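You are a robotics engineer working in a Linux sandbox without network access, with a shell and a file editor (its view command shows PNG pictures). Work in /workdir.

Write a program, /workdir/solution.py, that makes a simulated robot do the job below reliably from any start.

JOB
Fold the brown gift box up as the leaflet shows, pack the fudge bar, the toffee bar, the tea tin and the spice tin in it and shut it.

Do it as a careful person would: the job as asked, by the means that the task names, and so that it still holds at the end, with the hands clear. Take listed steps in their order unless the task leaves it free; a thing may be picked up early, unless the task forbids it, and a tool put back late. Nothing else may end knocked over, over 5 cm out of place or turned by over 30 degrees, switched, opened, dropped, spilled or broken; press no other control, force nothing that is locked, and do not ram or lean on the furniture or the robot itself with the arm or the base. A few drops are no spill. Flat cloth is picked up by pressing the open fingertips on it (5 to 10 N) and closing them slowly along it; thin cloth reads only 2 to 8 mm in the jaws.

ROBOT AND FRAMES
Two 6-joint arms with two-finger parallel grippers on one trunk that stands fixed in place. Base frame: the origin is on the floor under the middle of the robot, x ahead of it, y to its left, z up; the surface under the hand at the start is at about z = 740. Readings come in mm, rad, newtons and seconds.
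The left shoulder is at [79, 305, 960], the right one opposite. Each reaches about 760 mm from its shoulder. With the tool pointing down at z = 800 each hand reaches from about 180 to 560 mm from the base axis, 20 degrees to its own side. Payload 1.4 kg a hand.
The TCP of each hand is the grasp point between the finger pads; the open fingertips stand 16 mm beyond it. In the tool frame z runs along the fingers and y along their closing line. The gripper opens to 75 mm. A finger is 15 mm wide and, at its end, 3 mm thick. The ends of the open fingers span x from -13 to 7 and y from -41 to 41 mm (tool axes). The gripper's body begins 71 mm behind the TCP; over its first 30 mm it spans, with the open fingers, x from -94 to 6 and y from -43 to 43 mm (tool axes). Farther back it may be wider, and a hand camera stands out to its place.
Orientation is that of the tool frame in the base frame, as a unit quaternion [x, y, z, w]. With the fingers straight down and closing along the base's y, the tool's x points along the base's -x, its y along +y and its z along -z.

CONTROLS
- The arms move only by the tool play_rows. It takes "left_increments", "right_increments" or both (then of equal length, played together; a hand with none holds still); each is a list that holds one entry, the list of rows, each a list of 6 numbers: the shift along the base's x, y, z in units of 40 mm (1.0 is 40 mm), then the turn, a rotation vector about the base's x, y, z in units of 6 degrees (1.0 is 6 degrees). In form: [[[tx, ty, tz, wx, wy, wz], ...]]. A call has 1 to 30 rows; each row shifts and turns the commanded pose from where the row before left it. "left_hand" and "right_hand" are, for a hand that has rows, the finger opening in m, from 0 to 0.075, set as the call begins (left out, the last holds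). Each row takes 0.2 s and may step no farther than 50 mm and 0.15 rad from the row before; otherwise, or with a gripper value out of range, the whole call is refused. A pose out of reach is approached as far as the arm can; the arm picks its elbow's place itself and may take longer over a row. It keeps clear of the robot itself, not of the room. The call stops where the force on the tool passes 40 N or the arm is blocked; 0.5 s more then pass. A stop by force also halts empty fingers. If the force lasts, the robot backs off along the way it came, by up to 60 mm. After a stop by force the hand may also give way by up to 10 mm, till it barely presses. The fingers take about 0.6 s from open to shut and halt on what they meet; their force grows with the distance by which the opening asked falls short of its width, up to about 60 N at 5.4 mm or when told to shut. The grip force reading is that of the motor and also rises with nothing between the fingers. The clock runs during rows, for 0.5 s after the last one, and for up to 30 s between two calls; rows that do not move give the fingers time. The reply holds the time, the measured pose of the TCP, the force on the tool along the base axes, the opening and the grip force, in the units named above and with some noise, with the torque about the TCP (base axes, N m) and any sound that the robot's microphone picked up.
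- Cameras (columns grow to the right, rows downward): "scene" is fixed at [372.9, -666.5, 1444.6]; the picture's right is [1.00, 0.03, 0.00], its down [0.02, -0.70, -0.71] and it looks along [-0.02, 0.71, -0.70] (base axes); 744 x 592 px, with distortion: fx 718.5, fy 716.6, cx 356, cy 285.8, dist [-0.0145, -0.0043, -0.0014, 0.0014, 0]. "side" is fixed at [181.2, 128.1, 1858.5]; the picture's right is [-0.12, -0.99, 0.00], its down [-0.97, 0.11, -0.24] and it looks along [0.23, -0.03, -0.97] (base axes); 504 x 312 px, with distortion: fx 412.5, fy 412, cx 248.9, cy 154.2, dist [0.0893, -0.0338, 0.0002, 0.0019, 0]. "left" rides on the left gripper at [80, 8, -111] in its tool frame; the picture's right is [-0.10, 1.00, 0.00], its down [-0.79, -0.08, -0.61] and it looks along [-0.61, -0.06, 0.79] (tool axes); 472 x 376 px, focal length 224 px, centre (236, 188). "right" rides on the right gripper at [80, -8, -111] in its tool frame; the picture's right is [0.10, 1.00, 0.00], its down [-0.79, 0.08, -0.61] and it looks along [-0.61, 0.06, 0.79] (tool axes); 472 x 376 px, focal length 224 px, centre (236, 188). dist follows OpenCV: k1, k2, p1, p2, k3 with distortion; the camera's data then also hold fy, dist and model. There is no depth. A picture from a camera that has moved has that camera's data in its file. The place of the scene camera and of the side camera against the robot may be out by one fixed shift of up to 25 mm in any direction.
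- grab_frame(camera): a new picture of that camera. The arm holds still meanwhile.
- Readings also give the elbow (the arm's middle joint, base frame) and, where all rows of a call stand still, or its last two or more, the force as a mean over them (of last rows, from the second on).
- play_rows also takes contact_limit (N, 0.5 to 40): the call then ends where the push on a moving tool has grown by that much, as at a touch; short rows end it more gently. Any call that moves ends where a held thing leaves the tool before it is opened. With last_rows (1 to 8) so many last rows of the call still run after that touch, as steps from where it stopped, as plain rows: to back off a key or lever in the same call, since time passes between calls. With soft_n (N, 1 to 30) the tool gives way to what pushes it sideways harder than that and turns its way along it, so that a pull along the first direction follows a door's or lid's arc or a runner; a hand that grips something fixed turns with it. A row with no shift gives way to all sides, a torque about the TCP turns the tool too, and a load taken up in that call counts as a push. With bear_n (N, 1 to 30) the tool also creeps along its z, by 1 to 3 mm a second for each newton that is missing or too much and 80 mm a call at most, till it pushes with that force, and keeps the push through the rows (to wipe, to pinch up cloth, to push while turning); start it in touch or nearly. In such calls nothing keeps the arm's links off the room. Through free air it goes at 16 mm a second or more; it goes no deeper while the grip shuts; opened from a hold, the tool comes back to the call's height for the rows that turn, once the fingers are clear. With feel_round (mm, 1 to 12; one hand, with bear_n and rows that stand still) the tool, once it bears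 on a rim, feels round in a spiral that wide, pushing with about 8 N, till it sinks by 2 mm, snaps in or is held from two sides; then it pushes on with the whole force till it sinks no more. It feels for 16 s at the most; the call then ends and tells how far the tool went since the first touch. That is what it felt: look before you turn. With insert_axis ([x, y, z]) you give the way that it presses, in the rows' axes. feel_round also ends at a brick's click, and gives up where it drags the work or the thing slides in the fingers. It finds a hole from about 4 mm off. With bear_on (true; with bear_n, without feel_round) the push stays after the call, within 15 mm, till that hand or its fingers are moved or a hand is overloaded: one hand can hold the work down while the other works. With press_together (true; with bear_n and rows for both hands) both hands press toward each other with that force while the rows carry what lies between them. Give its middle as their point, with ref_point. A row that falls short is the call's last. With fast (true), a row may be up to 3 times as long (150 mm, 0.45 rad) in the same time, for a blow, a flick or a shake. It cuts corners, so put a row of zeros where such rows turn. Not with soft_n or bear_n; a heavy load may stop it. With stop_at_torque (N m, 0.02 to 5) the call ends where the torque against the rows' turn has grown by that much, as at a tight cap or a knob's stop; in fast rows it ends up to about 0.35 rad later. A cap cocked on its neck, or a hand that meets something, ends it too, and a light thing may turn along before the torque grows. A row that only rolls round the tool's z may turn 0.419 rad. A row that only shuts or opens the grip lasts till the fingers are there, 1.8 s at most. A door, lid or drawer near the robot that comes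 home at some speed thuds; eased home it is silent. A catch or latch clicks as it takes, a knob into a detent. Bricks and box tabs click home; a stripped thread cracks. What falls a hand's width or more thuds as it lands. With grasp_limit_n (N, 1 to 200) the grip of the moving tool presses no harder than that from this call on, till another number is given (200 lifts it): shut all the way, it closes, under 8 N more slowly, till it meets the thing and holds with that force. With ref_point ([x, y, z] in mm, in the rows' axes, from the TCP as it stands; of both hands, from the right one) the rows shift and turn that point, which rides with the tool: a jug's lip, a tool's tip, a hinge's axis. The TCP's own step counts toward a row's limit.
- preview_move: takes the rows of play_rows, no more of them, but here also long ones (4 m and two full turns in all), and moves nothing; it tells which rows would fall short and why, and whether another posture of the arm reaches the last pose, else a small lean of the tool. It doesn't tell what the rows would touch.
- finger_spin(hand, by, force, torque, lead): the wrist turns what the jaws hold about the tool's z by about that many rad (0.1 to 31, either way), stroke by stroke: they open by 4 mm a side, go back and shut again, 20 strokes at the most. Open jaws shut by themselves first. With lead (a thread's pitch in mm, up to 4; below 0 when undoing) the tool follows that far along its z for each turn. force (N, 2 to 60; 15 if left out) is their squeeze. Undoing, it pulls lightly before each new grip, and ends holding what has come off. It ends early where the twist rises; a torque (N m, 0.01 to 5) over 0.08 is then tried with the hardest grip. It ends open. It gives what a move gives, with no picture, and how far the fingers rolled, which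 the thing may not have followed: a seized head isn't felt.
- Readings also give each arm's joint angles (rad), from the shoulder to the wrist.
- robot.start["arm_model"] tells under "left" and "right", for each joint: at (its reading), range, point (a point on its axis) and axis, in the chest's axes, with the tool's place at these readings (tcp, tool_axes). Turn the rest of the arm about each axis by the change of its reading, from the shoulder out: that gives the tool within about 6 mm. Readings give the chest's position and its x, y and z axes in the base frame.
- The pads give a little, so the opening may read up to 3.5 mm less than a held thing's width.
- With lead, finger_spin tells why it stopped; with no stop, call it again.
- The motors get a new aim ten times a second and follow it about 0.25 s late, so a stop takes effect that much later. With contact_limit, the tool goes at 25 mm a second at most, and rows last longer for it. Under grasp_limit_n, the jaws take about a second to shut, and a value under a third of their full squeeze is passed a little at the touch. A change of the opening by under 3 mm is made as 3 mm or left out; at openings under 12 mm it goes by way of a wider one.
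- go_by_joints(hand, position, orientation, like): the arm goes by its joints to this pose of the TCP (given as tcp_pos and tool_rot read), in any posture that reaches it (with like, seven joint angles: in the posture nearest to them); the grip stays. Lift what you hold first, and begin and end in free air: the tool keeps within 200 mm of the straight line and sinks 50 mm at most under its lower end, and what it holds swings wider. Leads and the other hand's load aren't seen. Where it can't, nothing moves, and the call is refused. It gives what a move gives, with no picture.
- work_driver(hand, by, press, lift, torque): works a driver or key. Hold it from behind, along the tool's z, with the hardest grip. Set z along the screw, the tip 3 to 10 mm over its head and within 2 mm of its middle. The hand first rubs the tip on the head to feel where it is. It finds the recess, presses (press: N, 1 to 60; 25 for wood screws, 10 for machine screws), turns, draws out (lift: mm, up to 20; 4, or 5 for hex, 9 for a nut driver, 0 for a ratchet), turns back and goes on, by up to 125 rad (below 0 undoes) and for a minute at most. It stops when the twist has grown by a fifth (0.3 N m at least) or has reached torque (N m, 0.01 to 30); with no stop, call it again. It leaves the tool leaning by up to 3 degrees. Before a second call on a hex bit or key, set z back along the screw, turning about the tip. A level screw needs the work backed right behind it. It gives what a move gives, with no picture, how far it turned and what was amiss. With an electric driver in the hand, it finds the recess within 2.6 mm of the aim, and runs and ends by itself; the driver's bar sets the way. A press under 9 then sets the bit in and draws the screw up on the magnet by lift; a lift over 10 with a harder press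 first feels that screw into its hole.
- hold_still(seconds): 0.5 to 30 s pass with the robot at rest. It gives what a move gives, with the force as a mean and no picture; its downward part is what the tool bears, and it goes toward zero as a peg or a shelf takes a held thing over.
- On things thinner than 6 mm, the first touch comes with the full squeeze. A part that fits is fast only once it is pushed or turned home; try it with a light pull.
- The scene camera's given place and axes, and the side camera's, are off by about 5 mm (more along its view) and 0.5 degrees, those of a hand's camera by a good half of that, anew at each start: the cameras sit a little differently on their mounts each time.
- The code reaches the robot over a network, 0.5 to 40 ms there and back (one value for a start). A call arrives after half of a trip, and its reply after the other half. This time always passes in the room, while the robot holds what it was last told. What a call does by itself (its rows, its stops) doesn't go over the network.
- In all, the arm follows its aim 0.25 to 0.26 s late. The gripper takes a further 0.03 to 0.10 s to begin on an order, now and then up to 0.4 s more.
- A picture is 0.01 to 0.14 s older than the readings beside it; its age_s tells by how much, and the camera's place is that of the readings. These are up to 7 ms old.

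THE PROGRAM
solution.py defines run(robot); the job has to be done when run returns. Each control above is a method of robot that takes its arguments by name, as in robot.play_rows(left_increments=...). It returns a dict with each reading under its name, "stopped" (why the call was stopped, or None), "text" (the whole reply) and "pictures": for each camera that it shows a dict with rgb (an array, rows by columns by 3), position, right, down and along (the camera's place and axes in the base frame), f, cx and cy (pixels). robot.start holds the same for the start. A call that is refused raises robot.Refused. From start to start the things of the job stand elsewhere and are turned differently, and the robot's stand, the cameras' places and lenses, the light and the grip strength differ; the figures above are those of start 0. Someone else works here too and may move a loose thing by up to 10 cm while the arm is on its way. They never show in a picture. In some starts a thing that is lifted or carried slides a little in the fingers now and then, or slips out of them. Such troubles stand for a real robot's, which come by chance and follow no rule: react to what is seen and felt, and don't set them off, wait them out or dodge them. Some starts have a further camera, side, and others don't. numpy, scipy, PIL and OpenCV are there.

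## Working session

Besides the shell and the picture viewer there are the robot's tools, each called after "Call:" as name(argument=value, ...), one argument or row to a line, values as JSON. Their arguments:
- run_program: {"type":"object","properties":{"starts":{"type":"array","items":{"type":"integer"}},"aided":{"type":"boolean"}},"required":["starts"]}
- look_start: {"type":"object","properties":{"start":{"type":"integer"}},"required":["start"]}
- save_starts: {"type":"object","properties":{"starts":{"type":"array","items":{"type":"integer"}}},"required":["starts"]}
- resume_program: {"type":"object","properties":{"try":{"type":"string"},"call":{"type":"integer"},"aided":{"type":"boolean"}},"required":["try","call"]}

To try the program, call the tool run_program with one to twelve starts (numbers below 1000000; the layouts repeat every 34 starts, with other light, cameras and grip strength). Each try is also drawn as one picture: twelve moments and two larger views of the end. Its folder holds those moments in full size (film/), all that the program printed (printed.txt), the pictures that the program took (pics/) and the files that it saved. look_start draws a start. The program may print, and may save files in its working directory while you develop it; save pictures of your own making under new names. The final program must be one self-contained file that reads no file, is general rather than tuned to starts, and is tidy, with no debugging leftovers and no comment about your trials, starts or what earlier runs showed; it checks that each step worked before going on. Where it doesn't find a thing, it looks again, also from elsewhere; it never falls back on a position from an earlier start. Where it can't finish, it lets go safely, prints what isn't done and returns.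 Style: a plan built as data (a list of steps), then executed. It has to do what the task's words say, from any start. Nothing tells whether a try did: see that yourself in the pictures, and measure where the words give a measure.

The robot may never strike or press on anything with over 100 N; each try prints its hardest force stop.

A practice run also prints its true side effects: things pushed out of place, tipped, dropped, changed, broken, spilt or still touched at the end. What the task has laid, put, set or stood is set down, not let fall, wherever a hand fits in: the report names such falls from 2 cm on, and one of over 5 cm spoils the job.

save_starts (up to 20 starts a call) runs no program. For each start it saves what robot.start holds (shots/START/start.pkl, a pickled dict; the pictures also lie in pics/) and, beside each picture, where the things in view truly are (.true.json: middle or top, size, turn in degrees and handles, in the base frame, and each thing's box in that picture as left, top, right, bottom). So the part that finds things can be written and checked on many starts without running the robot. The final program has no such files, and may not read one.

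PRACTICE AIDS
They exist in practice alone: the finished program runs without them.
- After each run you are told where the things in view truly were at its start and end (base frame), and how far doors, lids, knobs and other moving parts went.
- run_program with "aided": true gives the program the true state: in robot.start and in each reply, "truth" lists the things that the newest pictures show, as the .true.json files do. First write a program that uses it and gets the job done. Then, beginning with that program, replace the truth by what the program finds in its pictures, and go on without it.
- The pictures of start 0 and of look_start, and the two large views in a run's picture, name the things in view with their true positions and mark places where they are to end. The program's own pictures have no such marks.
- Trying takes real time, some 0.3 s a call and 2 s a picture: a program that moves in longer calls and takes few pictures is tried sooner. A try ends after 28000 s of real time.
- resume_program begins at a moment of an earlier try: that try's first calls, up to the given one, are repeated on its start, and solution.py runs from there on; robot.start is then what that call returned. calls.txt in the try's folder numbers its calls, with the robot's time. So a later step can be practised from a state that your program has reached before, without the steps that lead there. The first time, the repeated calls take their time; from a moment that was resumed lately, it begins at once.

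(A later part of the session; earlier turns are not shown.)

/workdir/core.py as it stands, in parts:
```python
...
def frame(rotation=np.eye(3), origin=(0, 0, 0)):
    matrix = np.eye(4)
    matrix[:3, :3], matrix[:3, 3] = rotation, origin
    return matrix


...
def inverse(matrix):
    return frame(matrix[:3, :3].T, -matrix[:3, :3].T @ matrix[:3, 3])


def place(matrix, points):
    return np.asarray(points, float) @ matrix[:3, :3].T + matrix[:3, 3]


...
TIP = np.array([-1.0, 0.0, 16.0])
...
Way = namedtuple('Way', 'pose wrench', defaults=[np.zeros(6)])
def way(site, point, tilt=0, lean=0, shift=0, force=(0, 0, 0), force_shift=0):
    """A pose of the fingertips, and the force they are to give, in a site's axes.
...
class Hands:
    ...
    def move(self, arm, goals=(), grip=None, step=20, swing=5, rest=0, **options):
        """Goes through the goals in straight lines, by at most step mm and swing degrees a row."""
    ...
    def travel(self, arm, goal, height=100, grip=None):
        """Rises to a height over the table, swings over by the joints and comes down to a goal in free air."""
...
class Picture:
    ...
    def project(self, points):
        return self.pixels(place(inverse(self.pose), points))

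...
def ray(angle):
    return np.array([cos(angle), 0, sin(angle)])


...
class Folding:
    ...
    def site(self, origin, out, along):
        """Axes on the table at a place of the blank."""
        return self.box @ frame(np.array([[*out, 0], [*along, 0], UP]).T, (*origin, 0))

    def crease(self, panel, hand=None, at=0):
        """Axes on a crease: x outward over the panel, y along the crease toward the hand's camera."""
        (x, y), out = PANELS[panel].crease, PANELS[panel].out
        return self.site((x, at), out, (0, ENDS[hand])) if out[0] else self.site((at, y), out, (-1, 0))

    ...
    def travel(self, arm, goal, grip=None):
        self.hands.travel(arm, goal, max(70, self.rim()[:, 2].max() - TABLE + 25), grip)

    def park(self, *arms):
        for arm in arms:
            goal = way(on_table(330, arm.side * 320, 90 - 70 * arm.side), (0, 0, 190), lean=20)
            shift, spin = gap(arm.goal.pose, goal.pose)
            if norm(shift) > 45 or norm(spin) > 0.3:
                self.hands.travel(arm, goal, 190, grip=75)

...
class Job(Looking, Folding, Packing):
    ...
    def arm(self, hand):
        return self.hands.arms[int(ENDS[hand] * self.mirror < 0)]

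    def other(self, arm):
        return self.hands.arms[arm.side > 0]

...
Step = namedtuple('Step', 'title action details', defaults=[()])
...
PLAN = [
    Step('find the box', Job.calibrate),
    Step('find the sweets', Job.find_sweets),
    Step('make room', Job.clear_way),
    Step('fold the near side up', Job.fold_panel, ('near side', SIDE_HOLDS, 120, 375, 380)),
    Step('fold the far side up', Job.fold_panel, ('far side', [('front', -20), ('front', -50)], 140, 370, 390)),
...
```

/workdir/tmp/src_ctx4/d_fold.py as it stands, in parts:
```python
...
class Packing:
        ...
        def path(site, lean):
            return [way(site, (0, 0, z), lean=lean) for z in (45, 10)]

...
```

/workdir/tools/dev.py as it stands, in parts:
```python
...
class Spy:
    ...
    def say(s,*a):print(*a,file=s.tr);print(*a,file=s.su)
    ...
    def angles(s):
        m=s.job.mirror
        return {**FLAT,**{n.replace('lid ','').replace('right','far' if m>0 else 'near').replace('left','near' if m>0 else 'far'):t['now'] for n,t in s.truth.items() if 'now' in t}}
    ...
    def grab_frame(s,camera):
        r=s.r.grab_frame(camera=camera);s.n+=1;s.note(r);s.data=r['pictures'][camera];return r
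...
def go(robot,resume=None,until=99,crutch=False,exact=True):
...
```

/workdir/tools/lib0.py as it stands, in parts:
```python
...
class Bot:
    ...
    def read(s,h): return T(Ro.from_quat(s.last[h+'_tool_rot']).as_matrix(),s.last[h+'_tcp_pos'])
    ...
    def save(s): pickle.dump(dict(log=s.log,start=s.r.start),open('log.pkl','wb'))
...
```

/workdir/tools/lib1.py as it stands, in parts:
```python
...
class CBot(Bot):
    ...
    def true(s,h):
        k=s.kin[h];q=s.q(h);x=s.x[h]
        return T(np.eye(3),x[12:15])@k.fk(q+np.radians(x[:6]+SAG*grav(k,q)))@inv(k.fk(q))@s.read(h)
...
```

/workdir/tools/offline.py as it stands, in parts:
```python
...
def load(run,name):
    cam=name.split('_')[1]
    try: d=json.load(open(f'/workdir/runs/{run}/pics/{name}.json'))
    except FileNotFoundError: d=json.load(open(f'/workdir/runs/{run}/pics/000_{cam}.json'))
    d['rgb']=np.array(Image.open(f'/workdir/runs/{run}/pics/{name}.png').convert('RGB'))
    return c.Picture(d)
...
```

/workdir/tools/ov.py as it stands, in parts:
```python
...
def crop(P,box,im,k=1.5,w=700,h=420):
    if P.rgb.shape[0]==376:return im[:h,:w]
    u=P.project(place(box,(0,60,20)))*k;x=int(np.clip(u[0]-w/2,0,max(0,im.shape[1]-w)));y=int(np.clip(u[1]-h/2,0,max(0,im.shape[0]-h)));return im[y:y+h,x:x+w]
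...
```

```bash
cd /workdir && cmp solution.py solution_080.py
sed -n 346,560p solution.py; sed -n 230,273p solution.py; grep "^==" runs/077_start242/sum.txt runs/077_start241/sum.txt runs/077_start264/sum.txt runs/077_start246/sum.txt | grep "== 1[0-5]"; grep -h gauge runs/077_*/sum.txt | cut -c1-40; cat tools/dry.py
```

```text
def both_ways(*half):
    return [*half, *[(-x, y) for x, y in reversed(half)]]


def cut_blank():
    """The panels of the flat blank. Its axes: x across from the near to the far side, y from the front toward the lid."""
    panels = {
        'floor': Panel(None, (0, 0), (0, 1), both_ways((84, -79.1), (84, 79.1))),
        'front wall': Panel('floor', (0, -79.1), (0, -1), both_ways((84, -130.1), (84, -79.1))),
        'wall top': Panel('front wall', (0, -130.1), (0, -1), both_ways((81, -136.8), (81, -130.1))),
        'inner wall': Panel('wall top', (0, -136.8), (0, -1),
                            both_ways((28, -185.5), (29.5, -188.3), (61.5, -188.3), (63, -185.5), (79, -185.5), (81, -136.8))),
        'back wall': Panel('floor', (0, 79.1), (0, 1), both_ways((84, 79.1), (84, 130.1))),
        'lid': Panel('back wall', (0, 130.1), (0, 1), both_ways((79.5, 130.1), (79.5, 278.2))),
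        'flap': Panel('lid', (0, 278.2), (0, 1), both_ways((74, 278.2), (63, 320))),
    }
    side = [(84, -75.8), (135.4, -75.8), (135.4, 75.8), (84, 75.8)]
    ear = [(86, 75.8), (133, 75.8), (133, 114), (122, 133.5), (86, 133.5)]
    wing = [(79.5, 135), (86, 137), (96, 143), (105, 152), (114, 165), (122, 182), (122, 254), (79.5, 270)]
    for where, x in (('near', -1), ('far', 1)):
        panels[where + ' side'] = Panel('floor', (84 * x, 0), (x, 0), np.multiply(side, (x, 1)))
        panels[where + ' wing'] = Panel('lid', (79.5 * x, 0), (x, 0), np.multiply(wing, (x, 1)))
        for end, y in (('front', -1), ('back', 1)):
            panels[f'{where} {end} ear'] = Panel(where + ' side', (0, 75.8 * y), (0, y), np.multiply(ear, (x, y)))
    return panels


PANELS = cut_blank()
RIM_PITCH = 4.5
SWEETS = {
    'fudge bar': Sweet((44, 62, 22), False, (30, 55), 0.62),
    'toffee bar': Sweet((44, 62, 22), False, (-15, 17), 0.5),
    'tea tin': Sweet((51, 51, 23), True, (70, 170), 0.25),
    'spice tin': Sweet((51, 51, 23), True, (200, 245), 0.31),
}


def panel_poses(angles):
    poses = {None: frame(origin=UP * CARD / 2)}
    for name, panel in PANELS.items():
        rotation, pivot = turn((panel.out[1], -panel.out[0], 0), angles[name]), np.array([*panel.crease, 0])
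        poses[name] = poses[panel.parent] @ frame(rotation, pivot - rotation @ pivot)
    return np.array([poses[name] for name in PANELS])


def sample_rims():
    """Points along the edges of all panels, the edges' directions there, and the panels' numbers."""
    samples = []
    for number, panel in enumerate(PANELS.values()):
        corners = np.pad(np.array(panel.outline, float), ((0, 0), (0, 1)))
        for first, second in zip(corners, np.roll(corners, 1, 0)):
            count = int(norm(second - first) / RIM_PITCH)
            samples += [(first + (second - first) * (k + 0.5) / count, unit(second - first), number) for k in range(count)]
    return [np.array(column) for column in zip(*samples)]


RIM, RIM_WAY, RIM_PANEL = sample_rims()


# ---------------------------------------------------------------- seeing

Match = namedtuple('Match', 'box angles camera spread seen missed strain')
Sighting = namedtuple('Sighting', 'site misfit')
FOCUS = frame(origin=(0, 0, 180))
WORK_AREA = np.array(list(product(range(240, 700, 20), range(-400, 401, 20), [TABLE])))


class Picture:
    def __init__(self, data):
        self.rgb = data['rgb']
        self.focal, self.middle = np.array([data['f'], data.get('fy', data['f'])]), np.array([data['cx'], data['cy']]) - 0.5
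        self.distortion = data.get('dist', np.zeros(5))
        self.given = self.pose = camera_pose(data)
        self.play = (15, 0.5)
        smooth = cv2.GaussianBlur(self.rgb.astype(np.float32), (0, 0), 0.7)
        self.hue, self.saturation, self.value = cv2.cvtColor(smooth, cv2.COLOR_RGB2HSV).transpose(2, 0, 1)
        red, green, blue = np.log(smooth + 4).transpose(2, 0, 1)
        self.cardness, self.warmth = 2.6 * green - 1.6 * red - blue, red - blue
        spots = self.project(WORK_AREA)
        self.table_warmth = np.percentile([0.45, *read_at(self.warmth, spots[self.shows(spots)])], 85)

    def is_brown(self, warmth):
        """Whether a colour can be that of the card or the table."""
        return (warmth > max(self.table_warmth - 0.29, 0.15)) & (warmth < self.table_warmth + 0.46)

    def pixels(self, points):
        """Where points in the camera's axes are shown."""
        x, y = (points[..., k] / np.maximum(points[..., 2], 10) for k in (0, 1))
        (k1, k2, p1, p2, k3), r = self.distortion, np.minimum(x * x + y * y, 1)
        gain = 1 + r * (k1 + r * (k2 + r * k3)) + 2 * (p1 * y + p2 * x)
        return np.stack([x * gain + p2 * r, y * gain + p1 * r], -1) * self.focal + self.middle

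    def project(self, points):
        return self.pixels(place(inverse(self.pose), points))

    def shows(self, pixels, border=4):
        return ((pixels > border) & (pixels < np.array(self.rgb.shape[1::-1]) - 1 - border)).all(-1)

    def cast(self, points, height=0):
        """Where the lines of sight through points meet a level over the table."""
        eye = self.pose[:3, 3]
        return eye + (points - eye) * (eye[2] - TABLE - height) / np.maximum(eye[2] - points[..., 2:], 1)


def read_at(layer, pixels, order=1):
    return map_coordinates(layer, [pixels[..., 1], pixels[..., 0]], order=order, mode='nearest')


def silhouette(shape, poses, to_pixels):
    mask = np.zeros(shape, np.uint8)
    for pose, panel in zip(poses, PANELS.values()):
        for height in (-CARD / 2, 0, CARD / 2):
            corners = to_pixels(place(pose, [(*corner, height) for corner in panel.outline]))
            cv2.fillPoly(mask, [np.round(corners * 8).astype(np.int32)], 1, shift=3)
    return mask


def search_box(picture, box, angles, turns, radius):
    """The best place for the box within a radius, by the contrast along its outline."""
    cell, half = 4, 100
    count = half + int(radius / cell)
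    grid = np.stack(np.meshgrid(*[np.arange(-count, count + 1) * cell] * 2, [0]), -1)[:, :, 0] + box[:3, 3]
    pixels = picture.project(grid)
    usable = (picture.shows(pixels) & picture.is_brown(read_at(picture.warmth, pixels))).astype(np.float32)
    values = read_at(cv2.GaussianBlur(picture.cardness, (0, 0), 1), pixels)
    level = np.median(values[usable > 0]) if usable.any() else 0
    values = np.clip(values - level, -0.12, 0.12) * usable
    values -= cv2.GaussianBlur(values, (0, 0), 5) / (cv2.GaussianBlur(usable, (0, 0), 5) + 1e-3) * usable
    found, poses = [], panel_poses(angles)
    for angle in turns:
        turned = nudged(box, (0, 0, angle))
        mask = silhouette((2 * half + 1,) * 2, turned @ poses, lambda points: (picture.cast(points) - box[:3, 3])[:, :2] / cell + half)
        _, score, _, spot = cv2.minMaxLoc(cv2.matchTemplate(values, mask.astype(np.float32), cv2.TM_CCORR))
        found.append((frame(origin=(*(np.array(spot) + half - count) * cell, 0)) @ turned, score))
    return max(found, key=lambda entry: entry[1])[0]


def trace_outline(picture, poses, reach):
    """Follows the expected outline and finds the true edge within reach pixels of it.

    Gives the samples' points and panels, the outward normals in the picture, how far out the edge is (nan if unseen),
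    and each sample's worth, which is less where several edges lie in one line of sight.
    """
    mask = silhouette(picture.cardness.shape, poses, picture.pixels)
    middle, ahead, above = (picture.pixels(place_each(poses[RIM_PANEL], RIM + step)) for step in (0, RIM_WAY, UP))
    along = unit(ahead - middle)
    normal, depth = along[:, ::-1] * (1, -1), norm(above - middle)[:, None] * CARD / 2 + 2
    normal *= np.where(read_at(mask, middle + normal * depth, 0), -1, 1)[:, None]
    points = RIM + np.sign(((above - middle) * normal).sum(1))[:, None] * UP * CARD / 2
    spots = picture.pixels(place_each(poses[RIM_PANEL], points))
    covered = np.array([read_at(mask, spots + normal * k, 0) for k in (-6, -3, 2, 4, 7)]).T
    keep = picture.shows(spots, 6) & (covered == (1, 1, 0, 0, 0)).all(1)
    points, panels, spots, normal, along, pitch = (each[keep] for each in (points, RIM_PANEL, spots, normal, along, norm(ahead - middle)))
    steps = np.arange(-reach - 6, reach + 7)
    strips = spots[:, None, None] + normal[:, None, None] * steps[:, None, None] + along[:, None, None] * np.arange(-2, 3)[:, None]
    profile, warmth = read_at(picture.cardness, strips).mean(2), read_at(picture.warmth, strips).mean(2)
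    foreign = maximum_filter1d(~picture.is_brown(warmth), 7, axis=1)[:, 6:-6]
    blur = 3 if reach > 10 else 1.6
    drop = -gaussian_filter1d(profile, blur, order=1, axis=1)[:, 6:-6] * blur * 2.5
    peaks = (drop[:, 1:-1] >= drop[:, :-2]) & (drop[:, 1:-1] > drop[:, 2:]) & (drop[:, 1:-1] > 0.025) & ~foreign[:, 1:-1]
    best = (peaks * np.minimum(drop[:, 1:-1], 0.09) * (1 - 0.4 * (steps[7:-7] / reach) ** 2)).argmax(1) + 1
    before, top, after = (drop[np.arange(len(best)), best + k] for k in (-1, 0, 1))
    offset = np.where(peaks.any(1), best - reach + 0.5 * (before - after) / np.minimum(before - 2 * top + after, -1e-9), np.nan)
    keep = peaks.any(1) & (abs(offset) < 2) | ~foreign[:, reach] | peaks.any(1) & (reach > 10)
    lengthwise, crosswise = (abs(axis @ spots.T - (axis * spots).sum(1)[:, None]) for axis in (along, normal))
    layers = (np.maximum(1 - lengthwise / (RIM_PITCH * pitch[:, None] + 0.01), 0) * (crosswise < 4)).sum(1)
    return points[keep], panels[keep], normal[keep], offset[keep], np.minimum(2 / layers, 1)[keep]


def match_box(pictures, box, angles, loose=(), box_play=(30, 10), reaches=(20, 14, 9, 6, 4), slack=1):
    """Fits the box's place, the angles of the loose panels and the cameras' poses to the outline in some pictures."""
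    play = np.concatenate([box_play[:1], box_play, [15] * len(loose), *[np.repeat(p.play, 3) * slack for p in pictures]]) + 1e-3
    values, shared = np.zeros(len(play)), 3 + len(loose)

    def state(values, number=0):
        moved = nudged(box, values)
        bent = {**angles, **{name: angles[name] + more for name, more in zip(loose, values[3:])}}
        camera = pictures[number].pose @ FOCUS @ twist(values[shared + 6 * number:][:6]) @ inverse(FOCUS)
        return moved, bent, camera, inverse(camera) @ moved @ panel_poses(bent)

    def measure(number, reach):
        picture, own = pictures[number], np.r_[:shared, shared + 6 * number + np.arange(6)]
        points, panels, normal, offset, worth = trace_outline(picture, state(values, number)[3], reach)
        shown = [(picture.pixels(place_each(state(values + step, number)[3][panels], points)) * normal).sum(1)
                 for step in (0, *np.eye(len(play))[own] / 10)]
        return (shown[1:] - shown[0]).T @ np.eye(len(play))[own] * 10, offset, worth

    for reach in reaches:
        slopes, offset, worth = map(np.concatenate, zip(*(measure(number, reach) for number in range(len(pictures)))))
        found, offset, change = np.isfinite(offset), np.nan_to_num(offset), np.zeros(len(play))
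        for scale in np.geomspace(reach / 2, max(reach / 8, 0.7), 6):
            weights = found / (1 + ((offset - slopes @ change) / scale) ** 2) / (4 * scale) ** 2
            sharpness = slopes.T @ (slopes * weights[:, None]) + np.diag(play ** -2)
            change = np.linalg.solve(sharpness, slopes.T @ (weights * offset) - values / play ** 2)
        values = values + change
    good = found & (abs(offset - slopes @ change) < 1.8)
    return Match(*state(values)[:3], np.linalg.inv(sharpness), worth @ good, worth @ ~good, ((values / play)[shared:] ** 2).sum())


def merit(match):
    return match.seen - match.missed - 3 * match.strain


def sight_cut_edge(picture, box, angles, panel):
    """The angle of a side, an ear or a wing by its upper edge, where the open flutes of the card look speckled."""
    speckle = abs(cv2.cornerMinEigenVal(picture.value / np.percentile(picture.value[:200], 70), 5)) ** 0.5
    number, choices = list(PANELS).index(panel), range(-70, 135) if panel.endswith('ear') else range(25, 120)
    edge, slips = RIM[(RIM_PANEL == number) & (abs(RIM[:, 0]) > 121)], np.outer(range(-4, 5), box[:3, 1])[:, None]
    points = np.array([place(box @ panel_poses({**angles, panel: angle})[number], edge) + slips for angle in choices])
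    pixels = picture.project(points)
    scores = (np.tanh(read_at(speckle, pixels) / 0.1) * picture.shows(pixels)).mean(2).max(1)
    require(scores.max() > 1.5 * np.median(scores), f'the {panel} is not in sight')
    return choices[scores.argmax()]


        return min(np.degrees(np.minimum(joints - self.limits[0], self.limits[1] - joints)).min(), chest.min() / 2)

    def margin(self, goals, opening=75):
        """The least margin along some goals; below zero if one is out of reach."""
        least, near = np.inf, None
        for goal in goals:
            posture = self.posture(goal, near)
            if posture is None:
                return -100
            near = posture[0]
            least = min(least, self.room(near, opening), self.room(near + posture[1], opening))
        return least

    def around(self, pose):
        """A pose and more and more distant stand-ins for it, toward and away from the arm's base."""
        inward = unit((self.base - pose[:3, 3]) * (1, 1, 0))
        return [Way(frame(origin=inward * back) @ pose) for back in sorted(range(200, -100, -10), key=abs)]

    def nearest(self, goal):
        """The goal nearest to one in free air that is within reach."""
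        return next((each for each in self.around(goal.pose) if self.margin([each]) > 2.5), goal)

    def aloft(self, pose, height, near):
        """A posture over a pose, with the fingertips at least at a height over the table. The wrist may pitch."""
        for goal in self.around(frame(origin=UP * max(0, TABLE + height - place(pose, TIP)[2])) @ pose):
            posture = self.posture(goal, near)
            if posture:
                joints = np.clip(posture[0], self.limits[0] + 0.06, self.limits[1] - 0.06)
                if (abs(joints - posture[0]) < (0.05, 0.05, 0.02, 0.6, 0.05, 0.2)).all() and self.room(joints) > 1:
                    return joints
        raise Trouble(f'the {self.name} hand cannot reach')

    def advance(self, goal):
        """The row that takes the arm on to a goal close by."""
        posture = self.posture(goal, self.aim)
        require(posture and (abs(posture[0] - np.clip(posture[0], *self.limits)) < 0.03).all(), f'the {self.name} hand cannot reach')
        joints, load = posture
        self.sense = np.clip(self.sense + (joints - self.aim) / np.radians(0.15), -1, 1)
        sent = np.clip(joints + load + self.sense * FRICTION_LAG + self.bias, self.limits[0] + 0.02, self.limits[1] - 0.02)
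        command = self.chain(sent)[0]
        shift, spin = gap(self.command, command)
        self.goal, self.command, self.aim, self.sent = goal, command, joints, joints + load
        return np.r_[shift / 40, np.degrees(spin) / 6]

runs/077_start242/sum.txt:== 10 lock front wall 301-327 t488 FW:89 wt:89 iw:90 nfe:90
runs/077_start242/sum.txt:== 11 fold near wing 327-364 t532 nw:61
runs/077_start242/sum.txt:== 12 fold far wing 364-400 t574 fw:60
runs/077_start242/sum.txt:== 13 fold flap 400-436 t619 flap:70
runs/077_start242/sum.txt:== 14 square wings 436-467 t661 nw:92 fw:94
runs/077_start242/sum.txt:== 15 fold back wall up 467-481 t684 BW:32
runs/077_start241/sum.txt:== 10 lock front wall 303-329 t488 FW:89 wt:90 iw:90
runs/077_start241/sum.txt:== 11 fold near wing 329-366 t532 nw:61
runs/077_start241/sum.txt:== 12 fold far wing 366-402 t576 fw:61
runs/077_start241/sum.txt:== 13 fold flap 402-438 t623 flap:69
runs/077_start241/sum.txt:== 14 square wings 438-469 t666 nw:93 fw:94
runs/077_start241/sum.txt:== 15 fold back wall up 469-483 t690 BW:32
runs/077_start264/sum.txt:== 10 lock front wall 273-299 t453 FW:89 wt:90 iw:89
runs/077_start264/sum.txt:== 11 fold near wing 299-339 t499 nw:61
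runs/077_start264/sum.txt:== 12 fold far wing 339-393 t562 fw:61
runs/077_start264/sum.txt:== 13 fold flap 393-449 t628 flap:69
runs/077_start264/sum.txt:== 14 square wings 449-481 t672 nw:94 fw:95
runs/077_start264/sum.txt:== 15 fold back wall up 481-495 t695 BW:32
runs/077_start246/sum.txt:== 10 lock front wall 290-318 t481 FW:89 wt:90 iw:90
runs/077_start246/sum.txt:== 11 fold near wing 318-397 t572 nw:61
runs/077_start246/sum.txt:== 12 fold far wing 397-433 t616 fw:61
runs/077_start246/sum.txt:== 13 fold flap 433-469 t662 flap:69
runs/077_start246/sum.txt:== 14 square wings 469-500 t706 nw:94 fw:94
runs/077_start246/sum.txt:== 15 fold back wall up 500-517 t734 BW:7
gauge 0,0,0 mirror -1.0 0,0,-1,-2,-1,0 0
   look 423 gauge:1022 err 0,-1,-1 flap 
gauge -2,0,0 mirror -1.0 0,0,0,2,0,-1 0,
gauge -1,2,0 mirror 1.0 1,0,0,0,3,3 1,0,
   look 454 gauge:1022 err 1,1,0 flap 20
   look 675 gauge_li:1302 err 0,-1,0 BW 
   look 698 gauge_li:1302 err 0,0,0 BW 1
gauge -1,0,0 mirror 1.0 0,0,0,2,0,1 0,0,
"""dry run of solution.py with a kinematic fake robot: python dry.py start ; prints margins under thresholds"""
import sys,os;sys.path[:0]=['/workdir/tools','/workdir']
from lib1 import *
from common import load
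import dev
class Fake:
    class Refused(Exception):pass
    def __init__(s,n):
        s.start,Tr=load(n);s.start['truth']=list(Tr.values());s.st={k:v for k,v in s.start.items() if k!='pictures'};s.st['text']='time_s';s.st['stopped']=None
        s.k={h:Kin(s.start['arm_model'][h],np.array(s.start['chest position'])) for h in H};s.W={}
        s.c={h:T(Ro.from_quat(s.st[h+'_tool_rot']).as_matrix(),s.st[h+'_tcp_pos']) for h in H}
    def q(s,h):return np.array(s.st[h+'_joint angles'])[Kin.IDX]
    def set(s,h,c,q):
        s.c[h]=c;s.st[h+'_joint angles']=list(np.insert(q,2,0));s.st[h+'_tcp_pos']=list(c[:3,3]);s.st[h+'_tool_rot']=list(Ro.from_matrix(c[:3,:3]).as_quat())
    def warn(s,kind,v,lim,*a):
        k=(dev.caller(),kind)
        if v<lim and v<s.W.get(k,(1e9,))[0]:s.W[k]=(round(float(v)),*a)
    def play_rows(s,**kw):
        s.st=dict(s.st);h,o=H if 'left_increments' in kw else H[::-1];q=s.q(h);rows=kw[h+'_increments'][0]
        if h+'_hand' in kw:
            g=kw.get('grasp_limit_n');s.st[h+'_width']=kw[h+'_hand']*1000 or (66 if g<13 else (61 if sys._getframe(3).f_locals['grip'].spin%180==90 and 'bar' in sys._getframe(3).f_locals['name'] else 47) if g<30 else 2.2 if dev.caller()[:5] in('pinch','grip_') else 8*(dev.caller()[:4]=='seat'))
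        tr={n:cKDTree(v) for n,v in parts(s.k[o],s.q(o),o,s.st[o+'_width']).items()}
        for i,r in enumerate(rows):
            assert np.linalg.norm(r[:3])<1.25 and np.linalg.norm(r[3:])<1.43
            s.c[h]=T(Ro.from_rotvec(np.radians(r[3:])*6).as_matrix()@s.c[h][:3,:3],s.c[h][:3,3]+np.array(r[:3])*40);q,e=s.k[h].ik(s.c[h],q)
            m=np.degrees(np.minimum(q-s.k[h].rng[:,0],s.k[h].rng[:,1]-q));s.warn('joint',m.min()-e,1.5,h,'J%d'%(m.argmin()+1))
            if i%2 and i<len(rows)-1:continue
            pp=parts(s.k[h],q,h,s.st[h+'_width'])
            d=min((tr[n].query(v,distance_upper_bound=80)[0].min()-22*((m=='cam')+(n=='cam')),m,n) for m,v in pp.items() for n in tr);s.warn('arms',d[0],25,h,*d[1:])
            for n,v in pp.items():s.warn('chest',np.hypot(np.maximum(v[:,0]-150,0),np.maximum(abs(v[:,2]-822)-30,0)).min()-25*(n=='cam'),20,h,n)
        s.set(h,s.c[h],q);s.st['time_s']+=.2*len(rows)+.5
        return s.st
    def hold_still(s,seconds):return s.st
    def grab_frame(s,camera):return dict(pictures=s.start['pictures'],truth=s.start['truth'])
if __name__=='__main__':
    os.makedirs('/workdir/tmp/dry'+sys.argv[1],exist_ok=True);os.chdir('/workdir/tmp/dry'+sys.argv[1]);import solution;F=Fake(int(sys.argv[1]))
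    try:solution.run(F)
    finally:
        print(sys.argv[1],*[l.strip() for l in open('sum.txt') if l[:2]!='=='],round(F.st['time_s']),*[' '.join(map(str,(*k,*v))) for k,v in F.W.items()],sep=' | ')
```

```bash
cd /workdir && python - <<'E'
import json,glob
best=[]
for f in glob.glob('shots/*/**/*.true.json',recursive=True):
    d=json.load(open(f)); L=d if isinstance(d,list) else d.get('things',d)
    for t in L:
        if 'leaf' in t['name']:
            b=[v for k,v in t.items() if 'box' in k][0]
            best.append(((b[2]-b[0])*(b[3]-b[1]),f,b))
best=[b for b in best if 'side' in b[1] and b[2][1]>0]
best.sort(reverse=True);print(best[:3])
from PIL import Image
a,f,b=best[0]
im=Image.open(f.replace('.true.json','.png')).crop(b);im=im.resize((im.width*6,im.height*6),Image.LANCZOS);im.save('/tmp/leaf.png')
E
```

```text
[]Traceback (most recent call last):
  File "<stdin>", line 12, in <module>
IndexError: list index out of range
```

View /tmp/leaf.png

```text
The path /tmp/leaf.png does not exist. Please provide a valid path.
```

```bash
cd /workdir; python - <<'E'
import sys,pickle;sys.path[:0]=['tools','.']
import numpy as np
from core import *
from PIL import Image
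L=pickle.load(open('tmp/leaf.pkl','rb'));best=[]
for s in range(34):
    S=pickle.load(open(f'shots/{s}/start.pkl','rb'))
    if 'side' not in S['pictures']:continue
    p=Picture(S['pictures']['side']);c=p.project(np.array([L[s]['centre']],float))[0]
    best.append((c[1],s,c,p.rgb))
best.sort(key=lambda b:-b[0]);print([(int(b[0]),b[1]) for b in best[:5]])
_,s,c,rgb=best[0]
im=Image.fromarray(rgb).crop((int(c[0]-110),0,int(c[0]+110),int(c[1]+90)));im.resize((im.width*5,im.height*5),Image.LANCZOS).save('/tmp/leaf.png')
E
```

```text
[(240, 7), (214, 16), (192, 1), (176, 5), (168, 28)]
```

View /tmp/leaf.png

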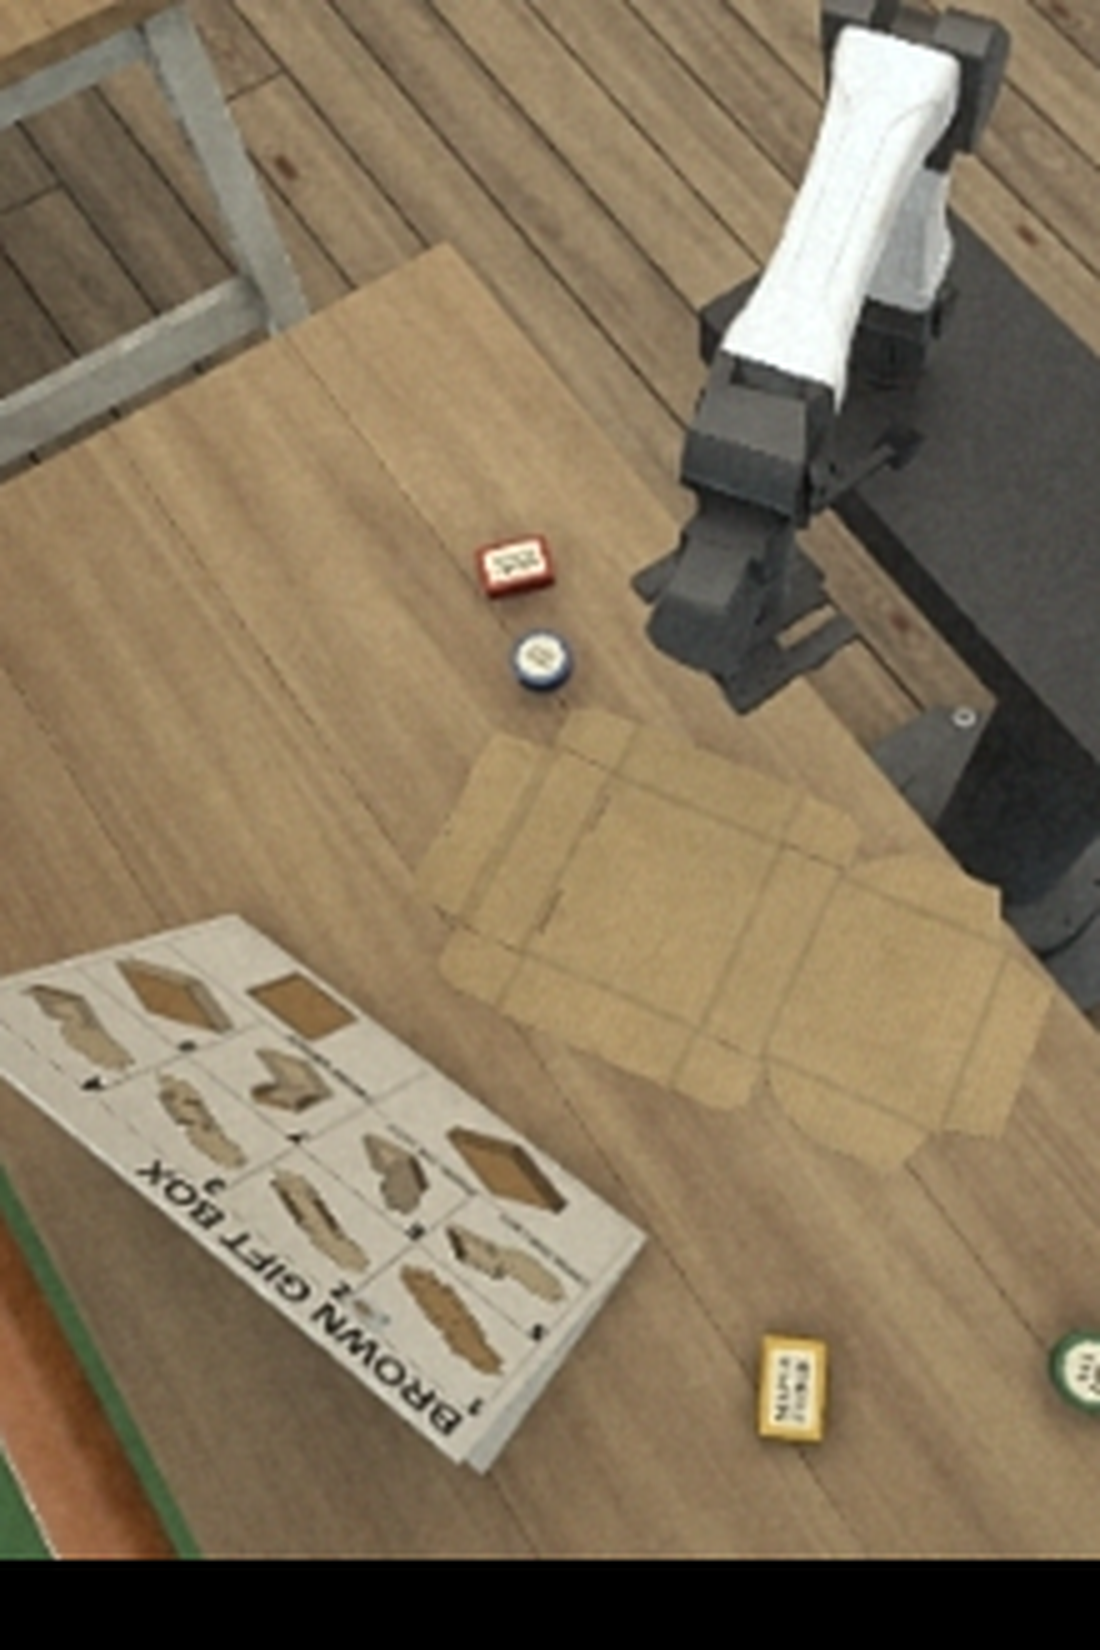

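```bash
cd /workdir && cp -r src src_080 && grep -n "^SWAYING\|^FLAT\|^ENDS\|^SIDE_HOLDS" core.py && cat > solution.py <<'E'
import sys; sys.path.insert(0,'/workdir/tools')
import dev,core
from core import *
def lifted(s,goal,share=1):
    c=s.crease('back wall');along=max(0,place(inverse(c)@goal.pose,TIP)[0])
    return Way(frame(origin=c[:3,:3]@(ray(share*s.angles['back wall'])-ray(0))*along)@goal.pose)
def test(s):
    R=s.robot;arm=s.arm('lid');move=s.hands.move
    def show(t):
        R.grab_frame('scene');b=R.truth['brown gift box'];A=R.angles();R.say(t,R.n,b['centre'],b['yaw'],'tilt',b['tilt'],'BW',A['back wall'],'lid',A['lid'])
    s.park(s.other(arm));show('before')
    g=lambda h,p=0:way(s.site((0,218),(1,0),(0,1)),(-53,0,h),force=(0,0,-p))
    s.travel(arm,lifted(s,g(60)),0)
    move(arm,[lifted(s,g(15),k) for k in (1,.75,.5,.25,0)],step=15);move(arm,g(3,10),step=6,rest=2);show('down')
    for k in (0.2,0.5,1):
        move(arm,lifted(s,g(5),k),step=10,rest=3);show('up%s'%k)
    move(arm,lifted(s,g(60)),rest=5);show('free')
PLAN[11:]=[Step('back',Job.raise_back),Step('test',test)]
def run(robot):
    dev.go(robot,resume=('077_start264',11),until=13);print(open('sum.txt').read())
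E
```

```text
600:FLAT = dict.fromkeys(PANELS, 0.0)
603:SWAYING = {'near side': 15, 'far side': 15, 'back wall': 0}
806:ENDS = {'front': -1, 'lid': 1}
807:SIDE_HOLDS = [('lid', 35), ('front', -25), ('lid', 55), ('front', -55), ('lid', 0), ('front', 0)]
```

Call:
resume_program(
  try="077_start264",
  call=299,
  aided=true,
)

```text
start 264: the program ran to its end; ended at 510 s after 39 calls; force stops 2, the hardest at 40 N; side effects: none; picture: runs/081_start264/film.png
truly, at the start (base frame, mm): brown gift box middle [348.0, -187.0, 741.0], turned 35.0 degrees; fudge bar middle [336.0, 348.0, 751.0], turned -2.0 degrees; brown gift box inside top [347.0, -186.0, 743.0], turned 35.0 degrees; toffee bar middle [555.0, -441.0, 751.0], turned 8.0 degrees; tea tin middle [432.0, 145.0, 751.0], turned 105.0 degrees; spice tin middle [475.0, -520.0, 751.0], turned 162.0 degrees; brown gift box right lid wing middle [310.0, 40.0, 741.0], turned to 0.0 degrees (shut 90.0, open 0.0); brown gift box left front ear middle [318.0, -336.0, 741.0], turned to -0.0 degrees (shut 90.0, open 0.0); brown gift box lid middle [230.0, -20.0, 741.0], turned to -0.0 degrees (shut 90.0, open 0.0); brown gift box wall top middle [424.0, -297.0, 741.0], turned to -0.0 degrees (shut 90.0, open 0.0); brown gift box front wall middle [408.0, -273.0, 741.0], turned to -0.0 degrees (shut 90.0, open 0.0); brown gift box inner wall middle [441.0, -320.0, 741.0], turned to -0.0 degrees (shut 90.0, open 0.0); brown gift box lid flap middle [176.0, 58.0, 741.0], turned to 0.0 degrees (shut 90.0, open 0.0); brown gift box right back ear middle [377.0, -39.0, 741.0], turned to 0.0 degrees (shut 90.0, open 0.0); brown gift box back wall middle [287.0, -101.0, 741.0], turned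 to -0.0 degrees (shut 90.0, open 0.0); brown gift box left side middle [258.0, -250.0, 741.0], turned to 0.0 degrees (shut 90.0, open 0.0)
truly, at the end (base frame, mm): brown gift box middle [385.0, -32.0, 741.0], turned 0.0 degrees; fudge bar middle [336.0, 348.0, 751.0], turned -2.0 degrees; brown gift box inside top [385.0, -30.0, 743.0], turned 0.0 degrees; toffee bar middle [555.0, -441.0, 751.0], turned 8.0 degrees; tea tin middle [448.0, 401.0, 751.0], turned 139.0 degrees; spice tin middle [475.0, -520.0, 751.0], turned 162.0 degrees; brown gift box lid flap middle [387.0, 242.0, 844.0], turned to 0.7 degrees (shut 90.0, open 0.0); brown gift box left lid wing middle [287.0, 162.0, 802.0], turned to 0.7 degrees (shut 90.0, open 0.0); brown gift box lid middle [386.0, 158.0, 800.0], turned to -0.7 degrees (shut 90.0, open 0.0); brown gift box wall top middle [385.0, -108.0, 793.0], turned to 89.9 degrees (shut 90.0, open 0.0); brown gift box right lid wing middle [486.0, 160.0, 801.0], turned to 0.1 degrees (shut 90.0, open 0.0); brown gift box left front ear middle [330.0, -107.0, 767.0], turned to 89.6 degrees (shut 90.0, open 0.0); brown gift box front wall middle [385.0, -111.0, 767.0], turned to 89.4 degrees (shut 90.0, open 0.0); brown gift box inner wall middle [385.0, -104.0, 767.0], turned to 89.3 degrees (shut 90.0, open 0.0); brown gift box right front ear middle [439.0, -108.0, 767.0], turned to 89.6 degrees (shut 90.0, open 0.0); brown gift box back wall middle [386.0, 70.0, 754.0], turned to 28.3 degrees (shut 90.0, open 0.0)
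truly, parts that move: brown gift box right lid wing turns from 90 (shut) to 0 (open) degrees: 0 at the start, 0 to 0.1 on the way, 0.1 at the end; brown gift box left front ear turns from 90 (shut) to 0 (open) degrees: -0 at the start, -77.7 to 169.3 on the way, 89.6 at the end; brown gift box lid turns from 90 (shut) to 0 (open) degrees: -0 at the start, -0.7 to -0 on the way, -0.7 at the end; brown gift box wall top turns from 90 (shut) to 0 (open) degrees: -0 at the start, -0 to 97.7 on the way, 89.9 at the end; brown gift box front wall turns from 90 (shut) to 0 (open) degrees: -0 at the start, -0 to 90.5 on the way, 89.4 at the end; brown gift box inner wall turns from 90 (shut) to 0 (open) degrees: -0 at the start, -0 to 110.2 on the way, 89.3 at the end; brown gift box lid flap turns from 90 (shut) to 0 (open) degrees: 0 at the start, 0 to 0.7 on the way, 0.7 at the end; brown gift box right back ear turns from 90 (shut) to 0 (open) degrees: 0 at the start, -78.8 to 171.8 on the way, 87.3 at the end
== 11 back 299-318 t483 BW:31
before 320 [385.0, -32.0, 741.0] 0.0 tilt 0 BW 31.3 lid -0.5
down 324 [385.0, -21.0, 779.0] 0.0 tilt 28 BW 28.5 lid -0.0
up0.2 326 [385.0, -26.0, 770.0] 0.0 tilt 22 BW 28.4 lid -0.7
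up0.5 328 [385.0, -29.0, 760.0] 0.0 tilt 13 BW 28.3 lid -0.7
up1 330 [385.0, -32.0, 741.0] 0.0 tilt 0 BW 28.3 lid -0.7
free 332 [385.0, -32.0, 741.0] 0.0 tilt 0 BW 28.3 lid -0.7
== 12 test 318-332 t500
DONE BW:28 lid:-1 flap:1 nw:1 nbe:87 fw:0
```

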